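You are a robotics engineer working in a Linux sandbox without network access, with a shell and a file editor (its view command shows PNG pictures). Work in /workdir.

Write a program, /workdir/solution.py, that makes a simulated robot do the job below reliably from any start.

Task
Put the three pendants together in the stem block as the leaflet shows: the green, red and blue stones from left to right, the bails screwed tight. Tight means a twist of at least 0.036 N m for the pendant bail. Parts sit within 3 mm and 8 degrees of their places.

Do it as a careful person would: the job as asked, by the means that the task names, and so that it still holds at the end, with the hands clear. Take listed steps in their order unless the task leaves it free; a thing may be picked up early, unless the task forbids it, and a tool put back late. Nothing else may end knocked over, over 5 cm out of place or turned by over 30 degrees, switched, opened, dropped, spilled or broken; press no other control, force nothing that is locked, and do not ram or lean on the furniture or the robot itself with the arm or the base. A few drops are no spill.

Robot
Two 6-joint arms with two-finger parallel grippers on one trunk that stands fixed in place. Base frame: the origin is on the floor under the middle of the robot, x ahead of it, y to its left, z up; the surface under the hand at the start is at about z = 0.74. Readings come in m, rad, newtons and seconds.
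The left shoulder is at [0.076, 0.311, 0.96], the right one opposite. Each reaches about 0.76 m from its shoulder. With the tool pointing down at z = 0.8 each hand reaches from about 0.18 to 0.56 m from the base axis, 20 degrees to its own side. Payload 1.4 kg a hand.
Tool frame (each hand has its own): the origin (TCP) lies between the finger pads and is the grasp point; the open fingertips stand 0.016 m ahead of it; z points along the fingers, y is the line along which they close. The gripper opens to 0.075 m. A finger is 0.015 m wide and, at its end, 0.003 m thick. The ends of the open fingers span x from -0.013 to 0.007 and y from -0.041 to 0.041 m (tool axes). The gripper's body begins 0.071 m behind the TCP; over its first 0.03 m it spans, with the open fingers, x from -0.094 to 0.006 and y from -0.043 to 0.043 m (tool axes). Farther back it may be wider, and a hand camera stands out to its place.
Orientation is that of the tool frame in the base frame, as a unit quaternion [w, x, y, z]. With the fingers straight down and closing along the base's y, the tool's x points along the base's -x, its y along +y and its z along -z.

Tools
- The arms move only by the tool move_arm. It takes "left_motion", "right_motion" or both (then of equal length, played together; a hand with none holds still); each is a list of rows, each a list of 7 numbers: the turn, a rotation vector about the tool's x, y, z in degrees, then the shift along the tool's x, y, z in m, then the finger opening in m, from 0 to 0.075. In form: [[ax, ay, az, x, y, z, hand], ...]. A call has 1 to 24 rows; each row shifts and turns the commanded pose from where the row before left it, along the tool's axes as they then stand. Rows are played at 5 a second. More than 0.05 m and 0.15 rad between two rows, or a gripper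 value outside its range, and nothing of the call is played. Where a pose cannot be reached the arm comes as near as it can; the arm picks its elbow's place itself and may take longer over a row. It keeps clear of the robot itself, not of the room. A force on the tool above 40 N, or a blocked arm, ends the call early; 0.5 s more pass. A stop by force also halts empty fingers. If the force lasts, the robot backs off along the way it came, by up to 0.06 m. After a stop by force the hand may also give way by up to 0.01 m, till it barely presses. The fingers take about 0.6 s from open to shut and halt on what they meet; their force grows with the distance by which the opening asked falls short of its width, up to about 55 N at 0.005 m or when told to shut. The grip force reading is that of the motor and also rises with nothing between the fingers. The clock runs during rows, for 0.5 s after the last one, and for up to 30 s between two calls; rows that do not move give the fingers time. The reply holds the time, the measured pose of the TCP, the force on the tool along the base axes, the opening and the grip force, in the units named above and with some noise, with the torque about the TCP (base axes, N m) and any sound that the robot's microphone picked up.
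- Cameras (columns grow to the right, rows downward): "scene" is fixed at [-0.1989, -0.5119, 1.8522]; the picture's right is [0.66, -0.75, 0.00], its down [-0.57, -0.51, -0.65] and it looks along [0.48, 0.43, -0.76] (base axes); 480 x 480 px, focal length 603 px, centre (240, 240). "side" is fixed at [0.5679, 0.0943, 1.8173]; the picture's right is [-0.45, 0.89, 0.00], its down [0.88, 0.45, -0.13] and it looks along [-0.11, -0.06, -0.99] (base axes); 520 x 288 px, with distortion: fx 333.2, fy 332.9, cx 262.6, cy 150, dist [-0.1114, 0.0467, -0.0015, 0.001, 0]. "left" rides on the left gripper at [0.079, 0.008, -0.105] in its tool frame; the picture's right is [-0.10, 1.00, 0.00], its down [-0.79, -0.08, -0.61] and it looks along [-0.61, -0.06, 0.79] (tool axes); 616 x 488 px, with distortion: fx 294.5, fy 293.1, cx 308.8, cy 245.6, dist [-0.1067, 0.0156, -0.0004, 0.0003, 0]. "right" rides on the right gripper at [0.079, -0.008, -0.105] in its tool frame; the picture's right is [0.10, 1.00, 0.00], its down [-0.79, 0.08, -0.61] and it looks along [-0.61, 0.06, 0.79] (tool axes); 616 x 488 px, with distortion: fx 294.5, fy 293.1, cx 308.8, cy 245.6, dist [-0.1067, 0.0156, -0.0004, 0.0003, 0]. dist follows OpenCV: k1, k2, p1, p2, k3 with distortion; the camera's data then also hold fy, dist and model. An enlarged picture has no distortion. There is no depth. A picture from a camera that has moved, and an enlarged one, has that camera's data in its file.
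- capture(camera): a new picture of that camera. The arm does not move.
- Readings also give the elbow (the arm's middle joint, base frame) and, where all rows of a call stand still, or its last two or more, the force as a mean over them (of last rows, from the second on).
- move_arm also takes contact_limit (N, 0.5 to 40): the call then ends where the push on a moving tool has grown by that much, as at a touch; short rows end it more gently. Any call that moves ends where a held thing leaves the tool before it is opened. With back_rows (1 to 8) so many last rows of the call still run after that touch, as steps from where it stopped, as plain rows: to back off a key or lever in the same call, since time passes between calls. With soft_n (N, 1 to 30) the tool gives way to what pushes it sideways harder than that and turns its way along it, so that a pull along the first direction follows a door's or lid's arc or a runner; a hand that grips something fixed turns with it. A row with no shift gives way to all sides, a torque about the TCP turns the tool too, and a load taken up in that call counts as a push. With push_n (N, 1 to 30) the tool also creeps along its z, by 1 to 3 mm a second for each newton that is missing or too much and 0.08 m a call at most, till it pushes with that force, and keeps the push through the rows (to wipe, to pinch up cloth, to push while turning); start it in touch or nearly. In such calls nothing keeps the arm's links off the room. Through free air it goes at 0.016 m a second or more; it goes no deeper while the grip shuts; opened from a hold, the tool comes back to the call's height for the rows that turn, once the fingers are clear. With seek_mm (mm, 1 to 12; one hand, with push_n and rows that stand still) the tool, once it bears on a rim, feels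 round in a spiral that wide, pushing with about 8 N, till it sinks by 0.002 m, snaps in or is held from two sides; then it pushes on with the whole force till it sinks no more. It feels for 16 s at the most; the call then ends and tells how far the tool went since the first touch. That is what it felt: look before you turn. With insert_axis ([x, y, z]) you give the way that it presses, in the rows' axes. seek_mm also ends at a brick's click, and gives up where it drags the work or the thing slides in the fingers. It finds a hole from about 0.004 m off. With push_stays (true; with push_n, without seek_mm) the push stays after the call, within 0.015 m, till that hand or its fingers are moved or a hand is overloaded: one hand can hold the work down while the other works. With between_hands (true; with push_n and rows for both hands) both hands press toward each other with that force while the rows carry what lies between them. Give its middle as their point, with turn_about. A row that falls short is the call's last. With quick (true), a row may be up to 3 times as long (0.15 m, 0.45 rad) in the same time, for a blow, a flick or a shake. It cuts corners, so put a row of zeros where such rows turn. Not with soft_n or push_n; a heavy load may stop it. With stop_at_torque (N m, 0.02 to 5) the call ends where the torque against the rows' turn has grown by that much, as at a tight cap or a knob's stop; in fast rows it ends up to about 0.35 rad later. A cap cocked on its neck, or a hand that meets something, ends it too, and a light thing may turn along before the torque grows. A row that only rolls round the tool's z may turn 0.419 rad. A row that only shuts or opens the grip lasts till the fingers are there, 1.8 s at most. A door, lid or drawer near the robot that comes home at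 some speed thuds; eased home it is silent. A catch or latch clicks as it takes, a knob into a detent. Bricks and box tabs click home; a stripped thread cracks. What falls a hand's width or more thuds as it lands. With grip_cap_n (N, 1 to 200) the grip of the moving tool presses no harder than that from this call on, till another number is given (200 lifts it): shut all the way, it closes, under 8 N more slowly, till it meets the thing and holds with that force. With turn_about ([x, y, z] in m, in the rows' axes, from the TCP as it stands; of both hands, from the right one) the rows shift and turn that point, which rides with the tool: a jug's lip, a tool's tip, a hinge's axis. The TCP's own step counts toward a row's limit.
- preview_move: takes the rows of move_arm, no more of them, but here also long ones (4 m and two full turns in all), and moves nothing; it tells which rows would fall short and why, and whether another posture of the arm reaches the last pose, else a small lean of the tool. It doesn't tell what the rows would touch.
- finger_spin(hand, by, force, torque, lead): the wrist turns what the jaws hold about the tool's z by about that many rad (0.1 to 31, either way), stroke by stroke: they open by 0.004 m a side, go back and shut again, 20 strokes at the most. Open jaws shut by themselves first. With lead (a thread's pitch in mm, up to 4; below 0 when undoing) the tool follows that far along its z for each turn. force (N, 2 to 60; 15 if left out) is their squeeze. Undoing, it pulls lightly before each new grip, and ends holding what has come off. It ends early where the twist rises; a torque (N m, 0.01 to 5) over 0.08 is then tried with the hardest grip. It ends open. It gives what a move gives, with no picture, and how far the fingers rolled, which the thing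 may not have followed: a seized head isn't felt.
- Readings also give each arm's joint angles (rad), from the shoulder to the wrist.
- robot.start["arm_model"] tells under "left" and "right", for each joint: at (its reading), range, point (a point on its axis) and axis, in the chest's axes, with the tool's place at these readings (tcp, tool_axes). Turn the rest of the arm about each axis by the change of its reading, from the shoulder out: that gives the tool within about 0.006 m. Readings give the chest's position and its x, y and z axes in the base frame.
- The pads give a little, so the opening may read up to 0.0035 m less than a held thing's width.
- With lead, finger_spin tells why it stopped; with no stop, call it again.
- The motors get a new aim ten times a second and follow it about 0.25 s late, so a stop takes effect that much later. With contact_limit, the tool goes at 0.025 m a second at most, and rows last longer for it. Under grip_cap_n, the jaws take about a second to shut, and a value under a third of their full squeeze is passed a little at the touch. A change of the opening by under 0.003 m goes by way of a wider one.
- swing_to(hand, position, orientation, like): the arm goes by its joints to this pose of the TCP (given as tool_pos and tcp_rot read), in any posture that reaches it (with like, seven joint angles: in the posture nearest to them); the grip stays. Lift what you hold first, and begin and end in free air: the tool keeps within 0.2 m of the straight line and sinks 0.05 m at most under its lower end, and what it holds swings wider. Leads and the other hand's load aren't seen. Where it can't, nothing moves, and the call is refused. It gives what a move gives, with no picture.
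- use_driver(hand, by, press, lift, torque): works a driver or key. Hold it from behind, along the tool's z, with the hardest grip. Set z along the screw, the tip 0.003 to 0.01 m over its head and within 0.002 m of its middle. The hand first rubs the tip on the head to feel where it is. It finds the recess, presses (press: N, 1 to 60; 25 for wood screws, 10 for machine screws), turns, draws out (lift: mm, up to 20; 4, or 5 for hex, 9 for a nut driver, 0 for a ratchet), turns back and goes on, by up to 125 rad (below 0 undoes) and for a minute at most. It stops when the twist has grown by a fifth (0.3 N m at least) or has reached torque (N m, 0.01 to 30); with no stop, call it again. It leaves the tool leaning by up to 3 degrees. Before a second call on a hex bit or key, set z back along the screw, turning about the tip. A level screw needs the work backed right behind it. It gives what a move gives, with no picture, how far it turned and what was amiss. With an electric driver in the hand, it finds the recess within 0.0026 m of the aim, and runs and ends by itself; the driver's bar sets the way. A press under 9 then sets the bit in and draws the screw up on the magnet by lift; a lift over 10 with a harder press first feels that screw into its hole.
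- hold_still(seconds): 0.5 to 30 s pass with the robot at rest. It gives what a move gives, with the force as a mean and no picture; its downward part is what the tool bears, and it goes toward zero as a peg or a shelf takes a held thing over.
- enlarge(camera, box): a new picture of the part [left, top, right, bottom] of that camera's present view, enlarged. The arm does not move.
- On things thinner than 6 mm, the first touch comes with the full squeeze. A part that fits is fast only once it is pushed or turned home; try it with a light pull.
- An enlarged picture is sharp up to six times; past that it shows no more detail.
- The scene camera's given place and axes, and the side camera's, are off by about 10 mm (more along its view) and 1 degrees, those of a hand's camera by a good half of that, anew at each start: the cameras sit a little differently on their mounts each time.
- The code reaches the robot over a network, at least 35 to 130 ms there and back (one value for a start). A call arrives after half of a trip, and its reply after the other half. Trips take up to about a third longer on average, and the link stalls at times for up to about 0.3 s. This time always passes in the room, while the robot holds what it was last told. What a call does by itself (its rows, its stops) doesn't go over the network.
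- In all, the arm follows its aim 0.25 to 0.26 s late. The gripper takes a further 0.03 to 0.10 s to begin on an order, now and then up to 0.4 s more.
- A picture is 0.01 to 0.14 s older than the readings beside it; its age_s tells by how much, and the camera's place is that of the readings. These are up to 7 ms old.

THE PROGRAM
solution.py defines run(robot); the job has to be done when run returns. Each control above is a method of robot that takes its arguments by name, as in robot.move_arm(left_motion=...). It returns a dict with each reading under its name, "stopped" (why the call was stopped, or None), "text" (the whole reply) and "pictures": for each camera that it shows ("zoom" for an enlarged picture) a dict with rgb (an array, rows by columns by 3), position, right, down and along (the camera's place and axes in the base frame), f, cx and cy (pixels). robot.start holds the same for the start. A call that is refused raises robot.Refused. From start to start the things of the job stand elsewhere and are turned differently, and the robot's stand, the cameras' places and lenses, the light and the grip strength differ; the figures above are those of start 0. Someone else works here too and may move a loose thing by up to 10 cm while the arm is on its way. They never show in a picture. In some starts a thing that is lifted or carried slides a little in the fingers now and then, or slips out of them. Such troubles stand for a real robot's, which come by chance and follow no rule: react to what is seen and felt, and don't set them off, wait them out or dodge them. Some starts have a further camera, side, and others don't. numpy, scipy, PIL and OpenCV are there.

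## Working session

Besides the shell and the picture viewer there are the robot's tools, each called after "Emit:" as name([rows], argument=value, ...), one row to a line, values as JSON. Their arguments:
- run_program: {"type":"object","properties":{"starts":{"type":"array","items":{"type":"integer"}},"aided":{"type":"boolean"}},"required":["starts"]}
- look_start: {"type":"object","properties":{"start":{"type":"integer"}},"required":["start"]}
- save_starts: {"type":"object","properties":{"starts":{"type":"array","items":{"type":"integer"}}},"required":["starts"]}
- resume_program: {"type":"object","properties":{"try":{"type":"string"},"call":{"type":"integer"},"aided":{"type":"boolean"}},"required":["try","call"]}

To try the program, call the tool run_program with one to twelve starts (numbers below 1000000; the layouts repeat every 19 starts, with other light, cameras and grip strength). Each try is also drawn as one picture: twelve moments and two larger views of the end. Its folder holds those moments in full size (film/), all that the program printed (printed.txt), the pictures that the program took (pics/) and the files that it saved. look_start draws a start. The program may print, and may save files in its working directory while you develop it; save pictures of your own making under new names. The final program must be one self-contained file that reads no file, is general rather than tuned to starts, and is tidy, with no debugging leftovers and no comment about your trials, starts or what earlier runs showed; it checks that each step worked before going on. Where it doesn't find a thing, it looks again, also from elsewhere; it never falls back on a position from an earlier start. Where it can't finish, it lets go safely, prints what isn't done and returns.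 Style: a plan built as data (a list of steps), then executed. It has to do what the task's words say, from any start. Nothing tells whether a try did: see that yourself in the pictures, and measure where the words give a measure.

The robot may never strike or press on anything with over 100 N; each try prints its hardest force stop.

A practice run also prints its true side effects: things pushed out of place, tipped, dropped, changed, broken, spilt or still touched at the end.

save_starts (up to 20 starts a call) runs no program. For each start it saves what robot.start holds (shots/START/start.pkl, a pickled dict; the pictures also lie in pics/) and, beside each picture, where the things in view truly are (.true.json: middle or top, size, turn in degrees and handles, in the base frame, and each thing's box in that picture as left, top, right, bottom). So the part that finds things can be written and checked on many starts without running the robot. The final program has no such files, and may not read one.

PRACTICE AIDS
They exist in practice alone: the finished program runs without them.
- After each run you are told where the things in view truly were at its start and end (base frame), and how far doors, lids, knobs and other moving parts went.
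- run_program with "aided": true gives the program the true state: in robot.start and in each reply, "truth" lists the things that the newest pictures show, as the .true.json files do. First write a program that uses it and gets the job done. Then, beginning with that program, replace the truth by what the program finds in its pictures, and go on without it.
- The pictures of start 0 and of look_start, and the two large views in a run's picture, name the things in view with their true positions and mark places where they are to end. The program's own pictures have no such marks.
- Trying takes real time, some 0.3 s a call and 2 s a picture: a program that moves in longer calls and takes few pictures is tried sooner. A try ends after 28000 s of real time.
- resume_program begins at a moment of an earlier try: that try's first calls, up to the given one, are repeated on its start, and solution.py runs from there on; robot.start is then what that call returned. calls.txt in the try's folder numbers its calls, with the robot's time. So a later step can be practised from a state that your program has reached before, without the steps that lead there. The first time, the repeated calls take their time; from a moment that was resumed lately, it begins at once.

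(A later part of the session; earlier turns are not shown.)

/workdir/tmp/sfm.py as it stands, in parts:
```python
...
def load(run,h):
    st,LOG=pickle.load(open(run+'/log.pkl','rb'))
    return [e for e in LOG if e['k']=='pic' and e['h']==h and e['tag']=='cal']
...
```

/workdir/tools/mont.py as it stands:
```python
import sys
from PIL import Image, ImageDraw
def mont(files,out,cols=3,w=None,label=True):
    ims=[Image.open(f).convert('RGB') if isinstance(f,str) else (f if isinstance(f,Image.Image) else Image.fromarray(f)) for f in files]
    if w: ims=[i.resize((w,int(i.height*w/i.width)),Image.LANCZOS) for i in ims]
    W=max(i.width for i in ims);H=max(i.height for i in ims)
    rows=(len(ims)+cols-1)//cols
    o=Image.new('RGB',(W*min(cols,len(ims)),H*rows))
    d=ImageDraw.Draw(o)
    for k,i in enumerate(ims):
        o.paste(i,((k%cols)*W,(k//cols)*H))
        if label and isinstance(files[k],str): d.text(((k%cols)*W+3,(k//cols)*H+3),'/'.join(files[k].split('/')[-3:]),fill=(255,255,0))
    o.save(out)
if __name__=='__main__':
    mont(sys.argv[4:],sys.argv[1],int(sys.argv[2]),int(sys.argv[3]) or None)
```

View /workdir/tmp/m.png

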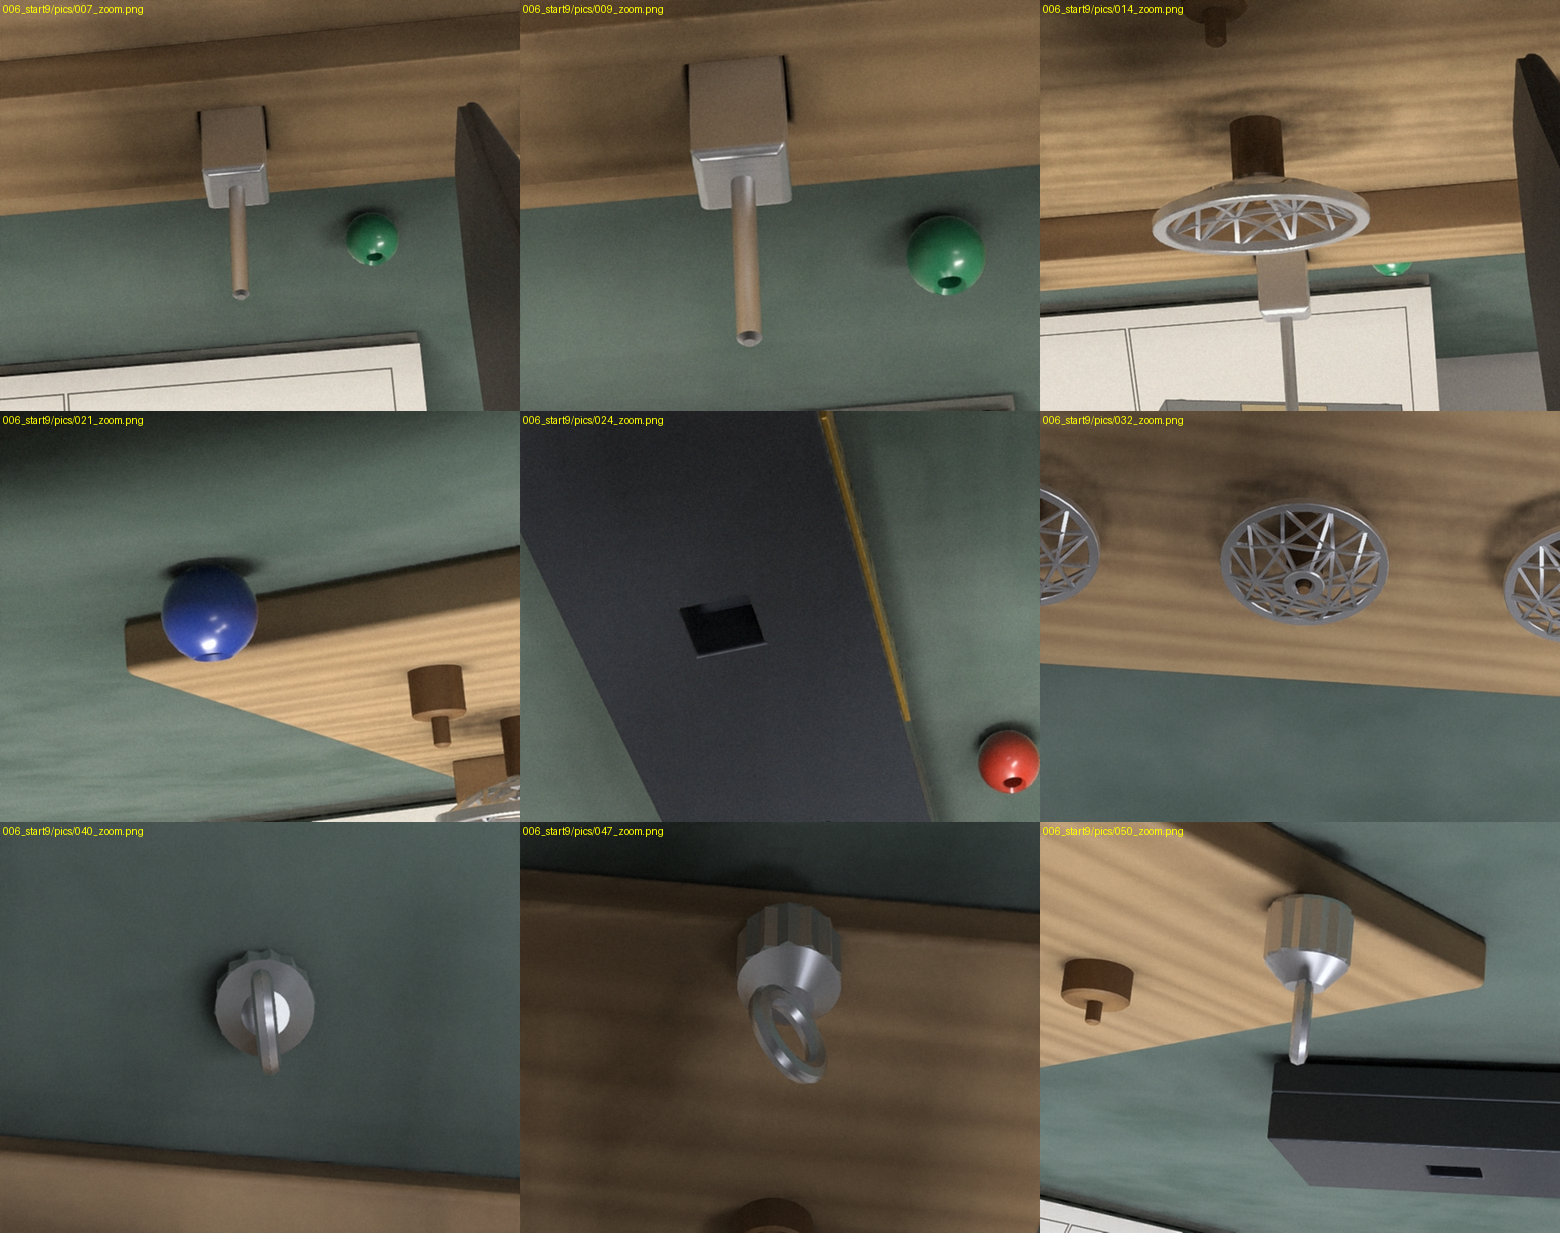

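```bash
cd /workdir; for r in 007_start9 008_start9 010_start8 011_start8; do echo == $r; wc -l runs/$r/log.txt; cut -d' ' -f2 runs/$r/log.txt | sort | uniq -c; done; sed -n 1,70p runs/011_start8/log.txt | cut -c1-125; sed -n '/^def main/,$p' solution.py
```

```text
== 007_start9
36 runs/007_start9/log.txt
     10 
     21 go
      1 hand
      4 swing
== 008_start9
15 runs/008_start9/log.txt
     14 go
      1 swing
== 010_start8
81 runs/010_start8/log.txt
     30 step
     30 stroke
     20 stroke2
      1 swing
== 011_start8
173 runs/011_start8/log.txt
    150 step
     10 still
     12 stroke
      1 swing
r swing t=1.7 real 1.9 cmd [0.3  0.   0.83] err [-0.2 -1.6  2.5] [ -4. -14.  12.  -4.   7.   5.] None [-4.1, -3.9, -0.8] 0.07
r stroke t=2.9 real 1.1 cmd [0.3  0.   0.83] err [1.2 2.7 6.1] [ -2. -16.  -4.   2.   7.   5.] None [1.4, 0.5, 1.8] 0.075 0.1
r stroke t=4.1 real 0.9 cmd [0.3  0.   0.83] err [2.3 3.1 7.1] [ -2. -14.  -9.   3.   7.   5.] None [0.9, 0.7, 0.9] 0.075 0.0
r stroke t=5.4 real 1.3 cmd [0.3  0.   0.83] err [1.8 2.4 7.1] [ -2. -16.  -9.   7.   7.   4.] None [0.6, 1.3, 1.8] 0.075 0.0
r stroke t=6.6 real 1.8 cmd [0.3  0.   0.83] err [0.5 3.1 6.3] [  0. -14.  -6.   3.   7.   4.] None [0.6, 1.5, 1.9] 0.075 0.1
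r stroke t=7.7 real 1.0 cmd [0.3  0.   0.83] err [3.  3.8 7.9] [ -4. -14. -14.   5.   7.   4.] None [1.6, 0.9, 1.0] 0.075 0.1
r stroke t=9.0 real 1.3 cmd [0.3  0.   0.83] err [2.3 3.5 6.4] [ -2. -14.  -7.  -0.   5.   4.] None [-0.8, -0.4, 1.4] 0.075 0
r stroke t=10.2 real 1.1 cmd [0.3  0.   0.83] err [1.7 2.  5. ] [ -2. -12.  -4.   2.   5.   4.] None [1.3, 1.6, 0.7] 0.075 0.
r stroke t=11.3 real 1.1 cmd [0.3  0.   0.83] err [2.7 3.3 7.1] [ -2. -12. -13.   5.   5.   4.] None [1.4, 1.1, 1.3] 0.075 0.
r stroke t=12.5 real 1.6 cmd [0.3  0.   0.83] err [2.  3.1 6.1] [  0. -12.  -7.   2.   5.   4.] None [0.5, 0.2, 2.0] 0.075 0.
r stroke t=13.7 real 1.1 cmd [0.3  0.   0.83] err [1.9 4.4 6.8] [  1. -12. -13.   5.   5.   4.] None [-0.3, -2.5, 1.0] 0.075 
r stroke t=14.9 real 0.8 cmd [0.3  0.   0.83] err [2.5 2.7 6. ] [ -2. -12.  -9.   3.   5.   4.] None [1.7, 0.7, 1.5] 0.075 0.
r stroke t=16.1 real 1.1 cmd [0.3  0.   0.83] err [2.2 3.1 6.1] [  0. -12.  -9.   3.   5.   4.] None [0.7, 1.1, 1.6] 0.075 0.
r still t=16.9 real 0.7 cmd [0.3  0.   0.83] err [2.1 3.  6. ] [  0. -12.  -9.   3.   5.   4.] None [1.0, 0.8, 1.4] 0.075 0.1
r still t=17.7 real 1.4 cmd [0.3  0.   0.83] err [2.1 2.9 6. ] [  0. -12.  -9.   3.   5.   4.] None [0.9, 0.6, 0.6] 0.075 0.1
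r still t=18.5 real 0.9 cmd [0.3  0.   0.83] err [2.  2.9 5.9] [  0. -12.  -9.   3.   5.   4.] None [1.6, 1.6, 1.3] 0.075 0.1
r still t=19.3 real 0.6 cmd [0.3  0.   0.83] err [2.  2.8 5.8] [  0. -12.  -7.   3.   5.   4.] None [0.1, 0.9, 1.8] 0.075 0.0
r still t=20.1 real 0.7 cmd [0.3  0.   0.83] err [2.  2.8 5.8] [  0. -12.  -7.   3.   5.   4.] None [0.2, 1.1, 2.1] 0.075 0.0
r still t=20.9 real 0.8 cmd [0.3  0.   0.83] err [1.2 2.2 5.4] [  0. -12.  -6.   2.   5.   4.] None [0.9, 0.3, 1.4] 0.075 0.0
r still t=21.7 real 0.8 cmd [0.3  0.   0.83] err [1.2 2.1 5.3] [  0. -12.  -4.   2.   5.   4.] None [0.5, 0.9, 1.4] 0.075 0.1
r still t=22.5 real 0.7 cmd [0.3  0.   0.83] err [1.1 2.1 5.3] [  0. -12.  -4.   2.   5.   4.] None [0.3, 1.4, 0.7] 0.075 0.0
r still t=23.3 real 1.2 cmd [0.3  0.   0.83] err [1.1 2.  5.2] [  0. -12.  -4.   2.   5.   4.] None [0.7, 0.7, 1.7] 0.075 0.1
r still t=24.1 real 0.7 cmd [0.3  0.   0.83] err [1.1 2.  5.2] [  0. -12.  -4.   2.   5.   4.] None [1.0, 0.7, 0.6] 0.075 0.0
r step t=24.8 real 0.5 cmd [0.3    0.     0.8296] err [0.7 1.7 5.2] [  0. -12.  -2.   3.   5.   4.] None [1.6, 0.5, 0.9] 0.07
r step t=25.6 real 0.6 cmd [0.3    0.     0.8292] err [0.6 1.7 5.5] [  0. -13.  -3.   4.   5.   4.] None [1.0, 1.3, 1.9] 0.07
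r step t=26.4 real 0.6 cmd [0.3    0.     0.8288] err [0.9 1.7 5.2] [  0. -13.  -2.   1.   5.   4.] None [-0.3, 0.8, 1.2] 0.0
r step t=27.2 real 0.8 cmd [0.3    0.     0.8284] err [0.7 1.8 5.5] [  0. -14.  -2.   3.   5.   4.] None [-0.3, 1.1, 1.0] 0.0
r step t=28.0 real 0.8 cmd [0.3   0.    0.828] err [0.4 2.  5.6] [  0. -12.  -3.   4.   5.   4.] None [0.9, -0.7, 1.2] 0.075 
r step t=28.8 real 1.2 cmd [0.3    0.     0.8276] err [0.4 1.9 6. ] [  0. -13.  -3.   3.   5.   4.] None [1.0, -0.3, 0.0] 0.0
r step t=29.6 real 0.8 cmd [0.3    0.     0.8272] err [0.4 1.9 6.3] [  0. -14.  -4.   5.   5.   4.] None [-0.2, -0.4, 0.3] 0.
r step t=30.4 real 0.8 cmd [0.3    0.     0.8268] err [0.8 2.1 5.9] [  0. -13.  -4.   5.   5.   4.] None [0.2, -0.2, 2.1] 0.0
r step t=31.2 real 0.7 cmd [0.3    0.     0.8264] err [0.6 2.3 6. ] [  1. -14.  -5.   6.   5.   4.] None [0.1, -0.2, 1.7] 0.0
r step t=32.0 real 0.7 cmd [0.3   0.    0.826] err [0.6 2.3 6.4] [  1. -14.  -6.   7.   5.   4.] None [0.1, 0.1, 1.6] 0.075 0
r step t=32.8 real 0.7 cmd [0.3    0.     0.8256] err [0.8 2.1 6.3] [  0. -15.  -4.   5.   5.   4.] None [0.1, 0.6, 0.3] 0.07
r step t=33.6 real 0.8 cmd [0.3    0.     0.8252] err [1.5 1.8 5.9] [  0. -14.  -5.   4.   5.   4.] None [-0.5, -0.8, 1.3] 0.
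r step t=34.4 real 1.2 cmd [0.3    0.     0.8248] err [1.2 2.  6.3] [  0. -14.  -6.   5.   5.   4.] None [0.3, -0.1, 1.1] 0.0
r step t=35.2 real 0.6 cmd [0.3    0.     0.8244] err [0.9 2.7 5.5] [  1. -11.  -6.   5.   5.   2.] None [0.3, 0.1, 1.7] 0.07
r step t=36.0 real 0.7 cmd [0.3   0.    0.824] err [0.8 2.6 5.9] [  1. -11.  -7.   7.   5.   2.] None [0.2, -0.2, 0.9] 0.075 
r step t=36.8 real 0.8 cmd [0.3    0.     0.8236] err [0.8 2.6 6.2] [  1. -12.  -8.   8.   5.   2.] None [0.8, -0.7, 0.4] 0.0
r step t=37.6 real 0.8 cmd [0.3    0.     0.8232] err [1.  2.4 5.8] [  0. -12.  -8.   5.   5.   2.] None [0.1, 0.5, 1.0] 0.07
r step t=38.4 real 0.8 cmd [0.3    0.     0.8228] err [0.9 2.4 6.1] [  0. -12.  -9.   7.   5.   2.] None [0.6, 0.6, 1.4] 0.07
r step t=39.1 real 0.9 cmd [0.3    0.     0.8224] err [1.2 2.3 5.9] [  0. -13.  -8.   6.   5.   4.] None [0.7, 0.3, 1.5] 0.07
r step t=39.9 real 1.2 cmd [0.3   0.    0.822] err [1.6 2.1 5.8] [ -2. -11.  -6.   6.   4.   4.] None [1.6, 3.7, 1.2] 0.075 0
r step t=40.7 real 0.7 cmd [0.3    0.     0.8216] err [0.8 2.3 5.9] [  0. -12.  -7.   7.   5.   2.] None [0.6, 0.8, 2.0] 0.07
r step t=41.5 real 0.6 cmd [0.3    0.     0.8212] err [0.8 2.3 6.3] [  0. -13.  -8.   9.   4.   2.] None [0.8, -0.1, 0.8] 0.0
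r step t=42.3 real 0.8 cmd [0.3    0.     0.8208] err [0.8 1.8 6. ] [  0. -11.  -8.  10.   4.   2.] None [-0.8, -0.7, 2.1] 0.
r step t=43.1 real 0.7 cmd [0.3    0.     0.8204] err [1.1 2.3 6.2] [  0. -12.  -9.   7.   4.   2.] None [-0.2, -0.4, 1.8] 0.
r step t=43.9 real 0.8 cmd [0.3  0.   0.82] err [0.9 2.4 5.5] [  0. -12.  -4.   3.   4.   2.] None [0.4, 0.3, 1.5] 0.075 0.0
r step t=44.7 real 0.7 cmd [0.3    0.     0.8196] err [0.9 2.4 5.8] [  0. -13.  -5.   5.   4.   2.] None [-0.2, 0.9, 1.3] 0.0
r step t=45.5 real 1.3 cmd [0.3    0.     0.8192] err [0.8 2.4 6.2] [  0. -14.  -6.   6.   4.   2.] None [0.4, 0.7, 1.2] 0.07
r step t=46.3 real 0.8 cmd [0.3    0.     0.8188] err [0.5 2.2 5.3] [  0. -12.  -1.   2.   4.   2.] None [-0.2, 0.2, 0.5] 0.0
r step t=47.1 real 0.8 cmd [0.3    0.     0.8184] err [0.  2.2 5.2] [  1. -12.  -2.   3.   4.   2.] None [0.3, -0.9, 1.0] 0.0
r step t=47.9 real 0.7 cmd [0.3   0.    0.818] err [0.4 1.8 4.7] [  0. -11.  -3.   3.   4.   2.] None [-0.6, -0.5, 0.9] 0.075
r step t=48.7 real 0.8 cmd [0.3002 0.0002 0.818 ] err [0.2 1.6 4.7] [  0. -14.  -1.   2.   4.   2.] None [0.3, -2.0, 0.6] 0.0
r step t=49.5 real 0.7 cmd [0.3004 0.0005 0.818 ] err [0.  1.3 4.7] [  0. -13.   1.   1.   4.   2.] None [0.3, -1.1, 1.7] 0.0
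r step t=50.2 real 0.7 cmd [0.3006 0.0007 0.818 ] err [-0.6  1.   4. ] [  1. -12.   3.   2.   4.   2.] None [-1.0, -1.3, 0.7]
r step t=51.0 real 1.1 cmd [0.3008 0.0009 0.818 ] err [-0.8  0.8  4. ] [  1. -13.   5.   1.   4.   2.] None [-1.3, -0.6, 0.3]
r step t=51.8 real 0.8 cmd [0.301  0.0011 0.818 ] err [-1.3  0.6  3.5] [  1. -12.   7.   0.   4.   2.] None [-2.5, -2.4, -0.2
r step t=52.6 real 0.7 cmd [0.3012 0.0014 0.818 ] err [-1.3  0.1  3.5] [  1. -13.   7.  -0.   4.   2.] None [-2.7, -2.5, -0.1
r step t=53.4 real 0.8 cmd [0.3013 0.0016 0.818 ] err [-1.3 -0.   3.5] [  1. -14.   9.  -1.   4.   2.] None [-2.3, -3.0, 0.7]
r step t=54.2 real 0.7 cmd [0.3015 0.0018 0.818 ] err [-1.5 -0.2  3.5] [  1. -15.  11.  -2.   4.   2.] None [-2.8, -2.3, 0.5]
r step t=55.2 real 0.9 cmd [0.3017 0.0021 0.818 ] err [-1.3 -0.7  3.3] [  0. -16.  12.  -3.   4.   2.] None [-3.6, -5.9, 0.3]
r step t=56.0 real 0.6 cmd [0.3019 0.0023 0.818 ] err [-1.5 -0.4  2.9] [  0. -15.  12.  -4.   4.   2.] None [-2.5, -3.3, -0.3
r step t=57.0 real 1.2 cmd [0.3021 0.0025 0.818 ] err [-1.6 -0.6  2.9] [  1. -16.  14.  -5.   4.   2.] None [-2.7, -2.4, 0.4]
r step t=57.8 real 0.7 cmd [0.3023 0.0028 0.818 ] err [-1.8 -0.9  3. ] [  1. -17.  16.  -6.   4.   2.] None [-2.0, -3.2, -0.5
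r step t=58.6 real 0.8 cmd [0.3025 0.003  0.818 ] err [-0.6 -1.1  2.3] [ -1. -14.  14.  -6.   4.   2.] None [-4.0, -4.0, -0.1
r step t=59.4 real 0.8 cmd [0.3027 0.0032 0.818 ] err [-1.4 -0.3  2.6] [  1. -14.  15.  -6.   4.   2.] None [-2.8, -3.4, 0.1]
r step t=60.1 real 0.9 cmd [0.3029 0.0034 0.818 ] err [-1.5 -0.5  2.6] [  1. -15.  15.  -7.   4.   2.] None [-3.1, -2.6, -1.1
r step t=60.9 real 0.8 cmd [0.3031 0.0037 0.818 ] err [-1.5  0.   2.5] [  2. -14.  12.  -6.   4.   2.] None [-2.9, -4.0, 0.5]
r step t=61.7 real 0.8 cmd [0.3033 0.0039 0.818 ] err [-1.6 -0.1  2.5] [  2. -16.  14.  -7.   4.   2.] None [-3.0, -3.5, 0.4]
def main(robot):
    R=Arm(robot,'right')
    R.swing([.3,0,.83],ori(50,0))
    p0=R.p.copy();B=R.R@DOWN
    for k in range(12): play(R,[p0+[0,0,.02],p0+[0,0,.02],p0],'stroke')
    for k in range(10): play(R,[p0],'still')
    for d,n in(([0,0,-.4],30),([.3,0,0],30),([-.3,0,0],30),([0,.3,0],30),([0,-.3,0],30)):
        for k in range(n): play(R,[R.p+B@d*1e-3],'step')
```

```bash
cd /workdir; ls runs/009_start9/pics | grep png; P=runs/009_start9/pics; cat runs/009_start9/calls.txt | cut -c1-150; python tools/mont.py tmp/m.png 3 0 $(ls $P/*.png | grep -v 000_ | head -6)
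```

```text
000_left.png
000_right.png
000_scene.png
000_side.png
004_left.png
005_zoom.png
006_zoom.png
009_zoom.png
010_zoom.png
011_zoom.png
013_zoom.png
017_right.png
018_zoom.png
019_zoom.png
021_zoom.png
022_zoom.png
024_zoom.png
026_zoom.png
1 0.9 s swing_to
2 1.8 s swing_to
3 4.5 s move_arm
4 4.6 s capture
5 4.7 s enlarge
6 4.7 s enlarge
7 6.7 s move_arm
8 6.8 s enlarge
9 6.8 s enlarge
10 6.9 s enlarge
11 11.1 s move_arm
12 11.2 s enlarge
13 14.7 s move_arm
14 17.3 s move_arm
15 17.4 s capture
16 17.4 s enlarge
17 17.5 s enlarge
18 19.7 s move_arm
19 19.7 s enlarge
20 19.8 s enlarge
21 19.9 s enlarge
22 24.1 s move_arm
23 24.1 s enlarge
24 27.7 s move_arm
25 31.1 s move_arm
26 31.8 s move_arm
27 32.6 s move_arm
28 33.4 s move_arm
29 34.1 s move_arm
30 34.9 s move_arm
31 35.6 s move_arm
32 36.4 s move_arm
33 37.2 s move_arm
34 38.0 s move_arm
35 38.7 s move_arm
36 39.5 s move_arm
37 40.3 s move_arm
38 41.0 s move_arm
39 41.8 s move_arm
40 42.6 s move_arm
41 43.3 s move_arm
42 44.1 s move_arm
43 44.9 s move_arm
44 45.6 s move_arm
45 46.4 s move_arm
46 47.1 s move_arm
47 47.9 s move_arm
48 48.7 s move_arm
49 49.4 s move_arm
50 50.2 s move_arm
51 51.0 s move_arm
52 51.7 s move_arm
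53 52.5 s move_arm
54 53.3 s move_arm
55 54.0 s move_arm
56 54.8 s move_arm
57 55.5 s move_arm
58 56.3 s move_arm
59 57.1 s move_arm
60 57.8 s move_arm
61 58.6 s move_arm
62 59.4 s move_arm
63 60.1 s move_arm
64 60.9 s move_arm
65 61.7 s move_arm
66 62.4 s move_arm
67 63.2 s move_arm
68 64.0 s move_arm
69 64.7 s move_arm
70 65.5 s move_arm
71 66.2 s move_arm
72 67.0 s move_arm
73 67.8 s move_arm
74 68.6 s move_arm
75 69.3 s move_arm
76 70.1 s move_arm
77 70.9 s move_arm
78 71.6 s move_arm
79 72.4 s move_arm
80 73.2 s move_arm
81 73.9 s move_arm
82 74.7 s move_arm
83 75.5 s move_arm
84 76.2 s move_arm
85 77.0 s move_arm
```

View /workdir/tmp/m.png

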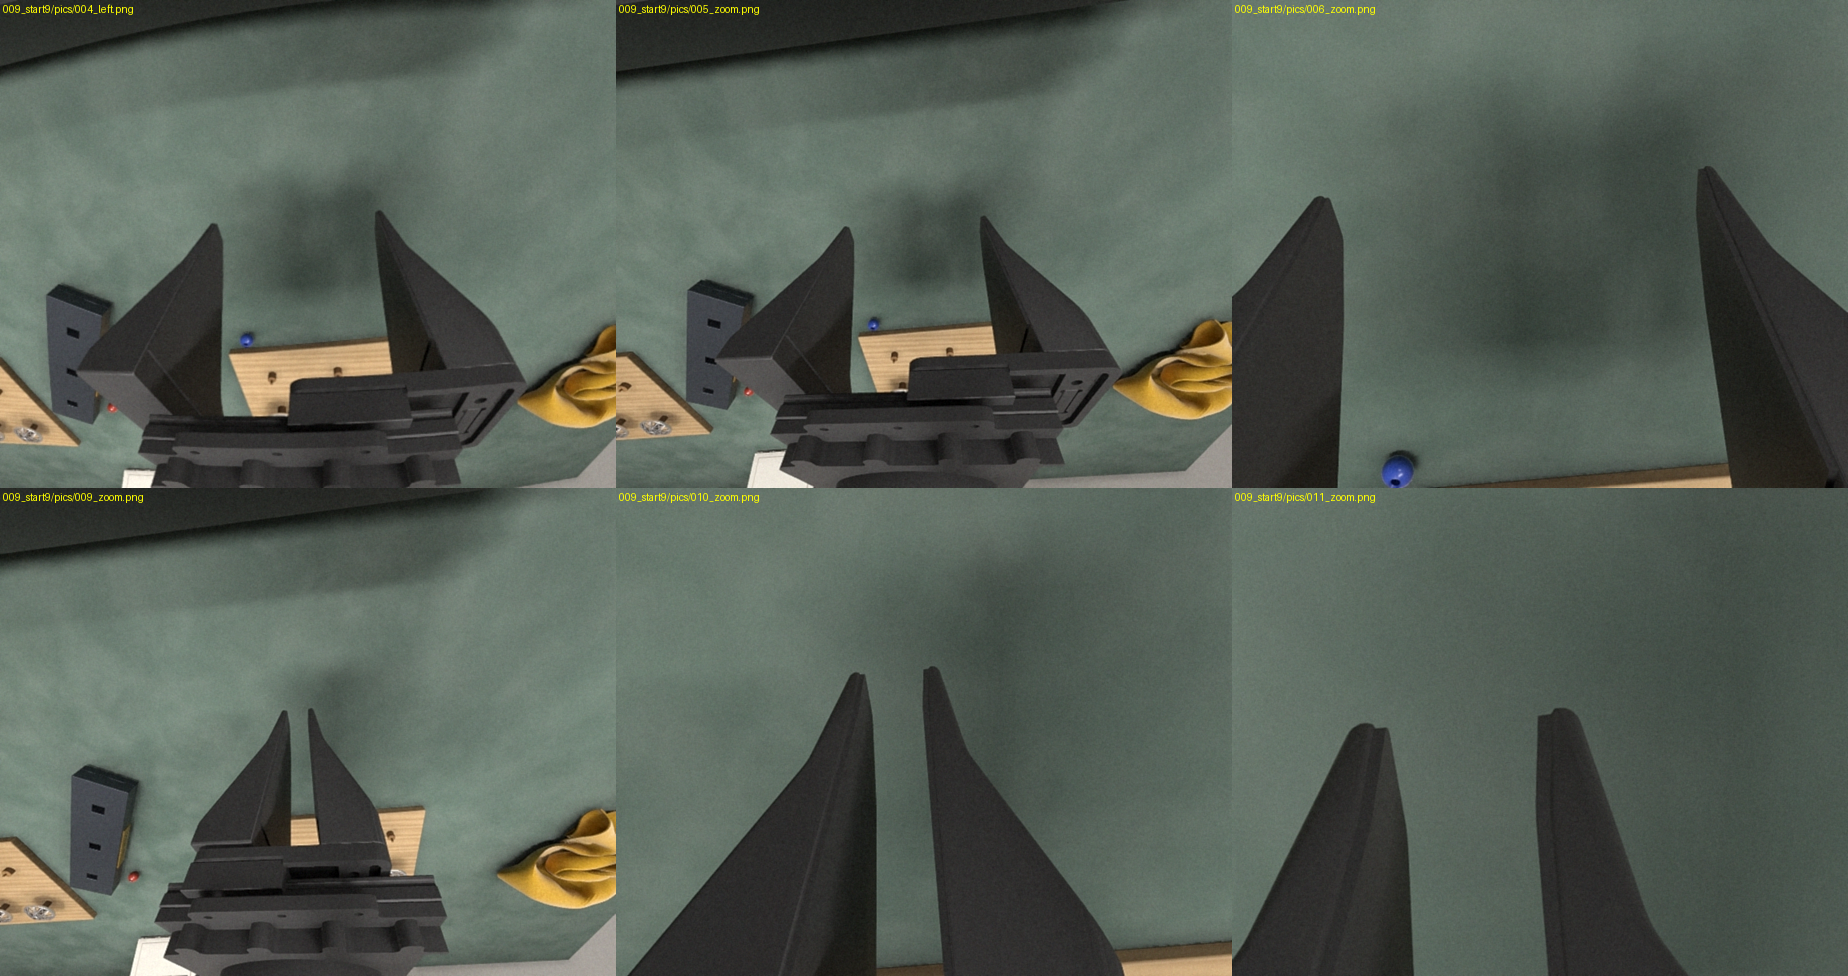

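```bash
mkdir -p /workdir/old && cd /workdir && mv src/base0.py old/ && cat > src/10_geom.py <<'EOF'
import itertools
import time
from dataclasses import dataclass

import cv2
import numpy as np
from scipy.ndimage import gaussian_filter1d
from scipy.spatial.transform import Rotation

MM, DEG = 1e-3, np.pi / 180
X, Y, Z = np.eye(3)
RANDOM = np.random.default_rng(0)


class Trouble(Exception):
    """A step did not work out."""


# ---------------------------------------------------------------- poses

def rot(vector):
    return cv2.Rodrigues(np.asarray(vector, float))[0]


def rotvec(matrix):
    return Rotation.from_matrix(matrix).as_rotvec()


def pose(place=(0, 0, 0), axes=np.eye(3)):
    result = np.eye(4)
    result[:3, :3], result[:3, 3] = axes, place
    return result


def level_pose(x, y, z, yaw=0.0):
    return pose((x, y, z), rot(yaw * Z))


def inverse(frame):
    return pose(-frame[:3, 3] @ frame[:3, :3], frame[:3, :3].T)


def carry(frame, points):
    return np.asarray(points) @ frame[:3, :3].T + frame[:3, 3]


def nudged(frame, step):
    """The frame shifted by step[:3] and turned about its own origin by step[3:]."""
    return pose(frame[:3, 3] + step[:3], rot(step[3:]) @ frame[:3, :3])


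def gap(goal, frame):
    """The step that nudges the frame onto the goal."""
    return np.r_[goal[:3, 3] - frame[:3, 3], rotvec(goal[:3, :3] @ frame[:3, :3].T)]


def raised(frame, height):
    return pose(height * Z) @ frame


def yaw_of(frame):
    return np.arctan2(frame[1, 0], frame[0, 0])


def wrapped(angle, period=2 * np.pi):
    return (angle + period / 2) % period - period / 2


def norm(vectors):
    return np.linalg.norm(vectors, axis=-1)


def unit(vectors):
    return vectors / np.maximum(norm(vectors), 1e-12)[..., None]


def cross_matrix(v):
    return np.array([[0, -v[2], v[1]], [v[2], 0, -v[0]], [-v[1], v[0], 0]])


# ---------------------------------------------------------------- arm kinematics

SIDES = {"left": 1, "right": -1}
DOWN = np.diag([-1.0, 1.0, -1.0])
AXES = np.array([Z, Y, Y, Y, X, Z])
LINKS = np.array([[.02, 0, 0], [0, 0, .264], [.245, 0, .06], [0, 0, -.074], [0, 0, 0], [-.044, 0, -.1663]])
LOWEST = np.array([-2.0, -1.536, -1.536, -3.107, -1.536, -2.06])
HIGHEST = np.array([2.0, 2.06, 1.48, -.035, 1.536, 2.06])
MASSES = [(1, 1.47, (0, 0, .13)), (2, .98, (.12, 0, .055)), (3, .47, (0, 0, -.055)),
          (4, .4, (0, 0, 0)), (5, .9, (0, 0, -.08))]


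def chain(joints):
    """The tool's pose in the arm's base, and each joint's origin and axes."""
    place, axes, origins, turns = np.zeros(3), np.eye(3), [], []
    for axis, link, angle in zip(AXES, LINKS, joints):
        axes = axes @ rot(axis * angle)
        origins.append(place)
        turns.append(axes)
        place = place + axes @ link
    return pose(place, axes @ DOWN), np.array(origins), np.array(turns)


def solve_joints(tool):
    """The joint angles for a tool pose in the arm's base; None beyond the arm's length."""
    hand = tool[:3, :3] @ DOWN
    wrist = tool[:3, 3] - hand @ LINKS[5]
    swing = np.arctan2(wrist[1], wrist[0])
    back = rot(-swing * Z)
    hand = back @ hand
    pitch = np.arctan2(hand[0, 2], hand[2, 2])
    out, _, up = back @ wrist - rot(pitch * Y) @ LINKS[3] - LINKS[0]
    span, upper, fore = np.hypot(out, up), LINKS[1, 2], np.hypot(LINKS[2, 0], LINKS[2, 2])
    if not .05 < span < upper + fore:
        return None
    shoulder = np.arctan2(out, up) - np.arccos((upper ** 2 + span ** 2 - fore ** 2) / (2 * upper * span))
    elbow = np.arccos((span ** 2 - upper ** 2 - fore ** 2) / (2 * upper * fore)) - np.arctan2(LINKS[2, 0], LINKS[2, 2])
    return np.array([swing, shoulder, elbow, pitch - shoulder - elbow,
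                     -np.arcsin(np.clip(hand[1, 2], -1, 1)), np.arctan2(hand[1, 0], hand[1, 1])])


def gravity_torques(joints):
    _, origins, turns = chain(joints)
    axes = np.einsum("jab,jb->ja", turns, AXES)
    torques = np.zeros(6)
    for j, mass, centre in MASSES:
        levers = origins[j] + turns[j] @ centre - origins[:j + 1]
        torques[:j + 1] += 9.81 * mass * (levers[:, 0] * axes[:j + 1, 1] - levers[:, 1] * axes[:j + 1, 0])
    return torques


def hand_axes(heading, tilt=0.0, lean=0.0, roll=0.0):
    """Tool axes: fingers down, then tilted towards the heading, leant sideways and rolled."""
    return rot(heading * Z) @ rot(-tilt * Y) @ rot(lean * X) @ rot(roll * Z) @ DOWN

EOF
cat > tmp/collect.py <<'EOF'
import pickle
LOG=[]
def base(h): return pose((.06,.3*SIDES[h],.96))
def swing(robot,h,T):
    q=Rotation.from_matrix(T[:3,:3]).as_quat()
    return robot.swing_to(hand=h,position=T[:3,3].tolist(),orientation=q[[3,0,1,2]].tolist())
def aim(h,x,y,d,tilt,lean,roll):
    s=SIDES[h];R=hand_axes(np.arctan2(s*y-.3*s,x-.06),tilt*DEG,s*lean*DEG,s*roll*DEG)
    return pose(np.array([x,s*y,.75])-d*R[:,2],R)
POSES=[(.53,.28,.32,25,0,0),(.53,.27,.2,10,25,70),(.53,.27,.2,30,-25,-70),(.44,.25,.12,0,0,0),(.48,.02,.3,30,0,0),(.46,.05,.18,20,-20,60),(.44,.06,.17,20,15,-60),
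  (.38,.3,.25,10,0,0),(.34,.05,.24,12,0,0),(.64,.3,.25,35,0,0),(.6,.04,.25,40,0,0)]
def run(robot):
    try:
        for h in SIDES:
            T=pose((.25,.42*SIDES[h],.95),hand_axes(.5*SIDES[h]));swing(robot,h,T)
        for h in SIDES:
            def pic(box,tag):
                LOG.append(dict(h=h,tag=tag,T=T,r=r,box=box,c=robot.enlarge(camera=h,box=box)['pictures']['zoom']))
            T=pose((.26,.3*SIDES[h],.84),hand_axes(0,-20*DEG));r=swing(robot,h,T)
            pic([169,105,449,327],'finger')
            r=robot.move_arm(**{h+'_motion':[[0]*6+[.02]]});pic([209,140,409,298],'finger')
            r=robot.move_arm(**{h+'_motion':[[0]*6+[.075]]})
            for k,p in enumerate(POSES):
                T=aim(h,*p)
                try: r=swing(robot,h,T)
                except robot.Refused as e: print(h,k,e);continue
                time.sleep(.3)
                pic([0,0,616,488],f'wide{k}')
                if k in(0,4,7,8,9,10):
                    for u in(20,185,350): pic([u,20,u+246,215],f'tile{k}')
            T=pose((.25,.42*SIDES[h],.95),hand_axes(.5*SIDES[h]));swing(robot,h,T)
    finally: pickle.dump((robot.start,LOG),open('log.pkl','wb'))
EOF
cat src/10_geom.py tmp/collect.py > solution.py; python -c "
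from solution import *
np.set_printoptions(precision=3,suppress=True)
for p in POSES:
    T=aim('left',*p);a=solve_joints(inverse(base('left'))@T);print(p,T[:3,3],a, None if a is None else np.abs(base('left')@chain(a)[0]-T).max()<1e-9)
print(solve_joints(inverse(base('left'))@pose((.26,.3,.84),hand_axes(0,-20*DEG))))
"; python - <<'EOF'
import pickle
d=pickle.load(open('/workdir/shots/0/start.pkl','rb'))
print(d.keys());print({k:v for k,v in d['pictures']['left'].items() if k!='rgb'})
import json
print(json.dumps(json.load(open('/workdir/shots/13/pics/000_scene.true.json')))[:1800])
EOF
```

```text
(0.53, 0.28, 0.32, 25, 0, 0) [0.395 0.286 1.04 ] [-0.043  0.026  0.005 -0.467 -0.    -0.   ] True
(0.53, 0.27, 0.2, 10, 25, 70) [0.493 0.188 0.929] [-0.333  0.678 -0.458 -0.264  0.466  1.519] True
(0.53, 0.27, 0.2, 30, -25, -70) [0.445 0.36  0.907] [ 0.299  0.192  0.409 -0.937 -0.589 -1.6  ] True
(0.44, 0.25, 0.12, 0, 0, 0) [0.44 0.25 0.87] [-0.131  0.66  -0.187 -0.473 -0.    -0.   ] True
(0.48, 0.02, 0.3, 30, 0, 0) [0.355 0.103 1.01 ] [-0.588  0.004  0.173 -0.701  0.     0.   ] True
(0.46, 0.05, 0.18, 20, -20, 60) [0.444 0.133 0.909] [-0.178  0.544 -0.055 -0.681 -0.452  0.649] True
(0.44, 0.06, 0.17, 20, 15, -60) [0.369 0.053 0.904] [-0.893  0.408  0.143 -0.798  0.359 -0.717] True
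(0.38, 0.3, 0.25, 10, 0, 0) [0.337 0.3   0.996] [ 0.     0.025  0.15  -0.349 -0.     0.   ] True
(0.34, 0.05, 0.24, 12, 0, 0) [0.303 0.083 0.985] [-0.729  0.177  0.027 -0.414 -0.    -0.   ] True
(0.64, 0.3, 0.25, 35, 0, 0) [0.497 0.3   0.955] [ 0.     0.251  0.144 -1.006 -0.     0.   ] True
(0.6, 0.04, 0.25, 40, 0, 0) [0.455 0.11  0.942] [-0.449  0.206  0.293 -1.197 -0.     0.   ] True
[ 0.     0.399  0.49  -0.54  -0.     0.   ]
dict_keys(['stopped', 'text', 't', 'left_tool_pos', 'left_tcp_rot', 'left_force', 'left_torque', 'left_gripper_width', 'left_grip_force', 'left_joint angles', 'left_elbow', 'right_tool_pos', 'right_tcp_rot', 'right_force', 'right_torque', 'right_gripper_width', 'right_grip_force', 'right_joint angles', 'right_elbow', 'chest position', 'chest axes', 'pictures', 'arm_model'])
{'position': array([0.1794, 0.4755, 1.0671]), 'right': array([0.0971, 0.9953, 0.0107]), 'down': array([ 0.7899, -0.0835,  0.6075]), 'along': array([ 0.6055, -0.0506, -0.7942]), 'f': 294.5, 'cx': 308.8, 'cy': 245.6, 'fy': 293.1, 'dist': array([-0.1067,  0.0156, -0.0004,  0.0003,  0.    ]), 'model': 'radial', 'age_s': 0.037}
{"time_s": 0.0, "things": [{"name": "stem block", "centre": [0.352, 0.121, 0.75], "size": [0.22, 0.055, 0.02], "yaw": -47.0, "tilt": 0, "foot_top_z": [0.74, 0.76], "box": [152, 215, 255, 268]}, {"name": "pendant stem", "centre": [0.606, 0.459, 0.774], "size": [0.012, 0.012, 0.05], "yaw": -91.0, "tilt": 0, "foot_top_z": [0.749, 0.799], "box": [226, 65, 233, 79]}, {"name": "pierced dome", "centre": [0.541, 0.461, 0.765], "size": [0.04, 0.04, 0.009], "yaw": -91.0, "tilt": 180, "foot_top_z": [0.761, 0.77], "box": [200, 77, 214, 92]}, {"name": "green stone bead", "centre": [0.414, 0.316, 0.746], "size": [0.013, 0.013, 0.013], "yaw": -35.0, "tilt": 0, "foot_top_z":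 [0.74, 0.753]}, {"name": "pierced dome", "centre": [0.584, -0.127, 0.767], "size": [0.04, 0.04, 0.009], "yaw": -98.0, "tilt": 0, "foot_top_z": [0.762, 0.771], "box": [346, 275, 365, 295]}, {"name": "pendant stem", "centre": [0.604, 0.389, 0.774], "size": [0.012, 0.012, 0.05], "yaw": -91.0, "tilt": 0, "foot_top_z": [0.749, 0.799], "box": [239, 87, 246, 100]}, {"name": "pierced dome", "centre": [0.539, 0.391, 0.765], "size": [0.04, 0.04, 0.009], "yaw": -91.0, "tilt": 180, "foot_top_z": [0.761, 0.77], "box": [210, 99, 227, 115]}, {"name": "red stone bead", "centre": [0.607, 0.038, 0.746], "size": [0.013, 0.013, 0.013], "yaw": -177.0, "tilt": 0, "foot_top_z": [0.74, 0.753], "box": [319, 216, 325, 222]}, {"name": "pierced dome", "centre": [0.574, -0.196, 0.767], "size": [0.04, 0.04, 0.009], "yaw": -98.0, "tilt": 0, "foot_top_z": [0.762, 0.771], "box": [360, 306, 380, 326]}, {"name": "pendant stem", "centre": [0.603, 0.319, 0.774], "size": [0.012, 0.012, 0.05], "yaw": -91.0, "tilt": 0, "foot_top_z": [0.749, 0.799], "box": [254, 111, 260, 123]}, {"name": "pierced dome", "centre": [0.538, 0.321, 0.765], "size": [0.04, 0.04
```

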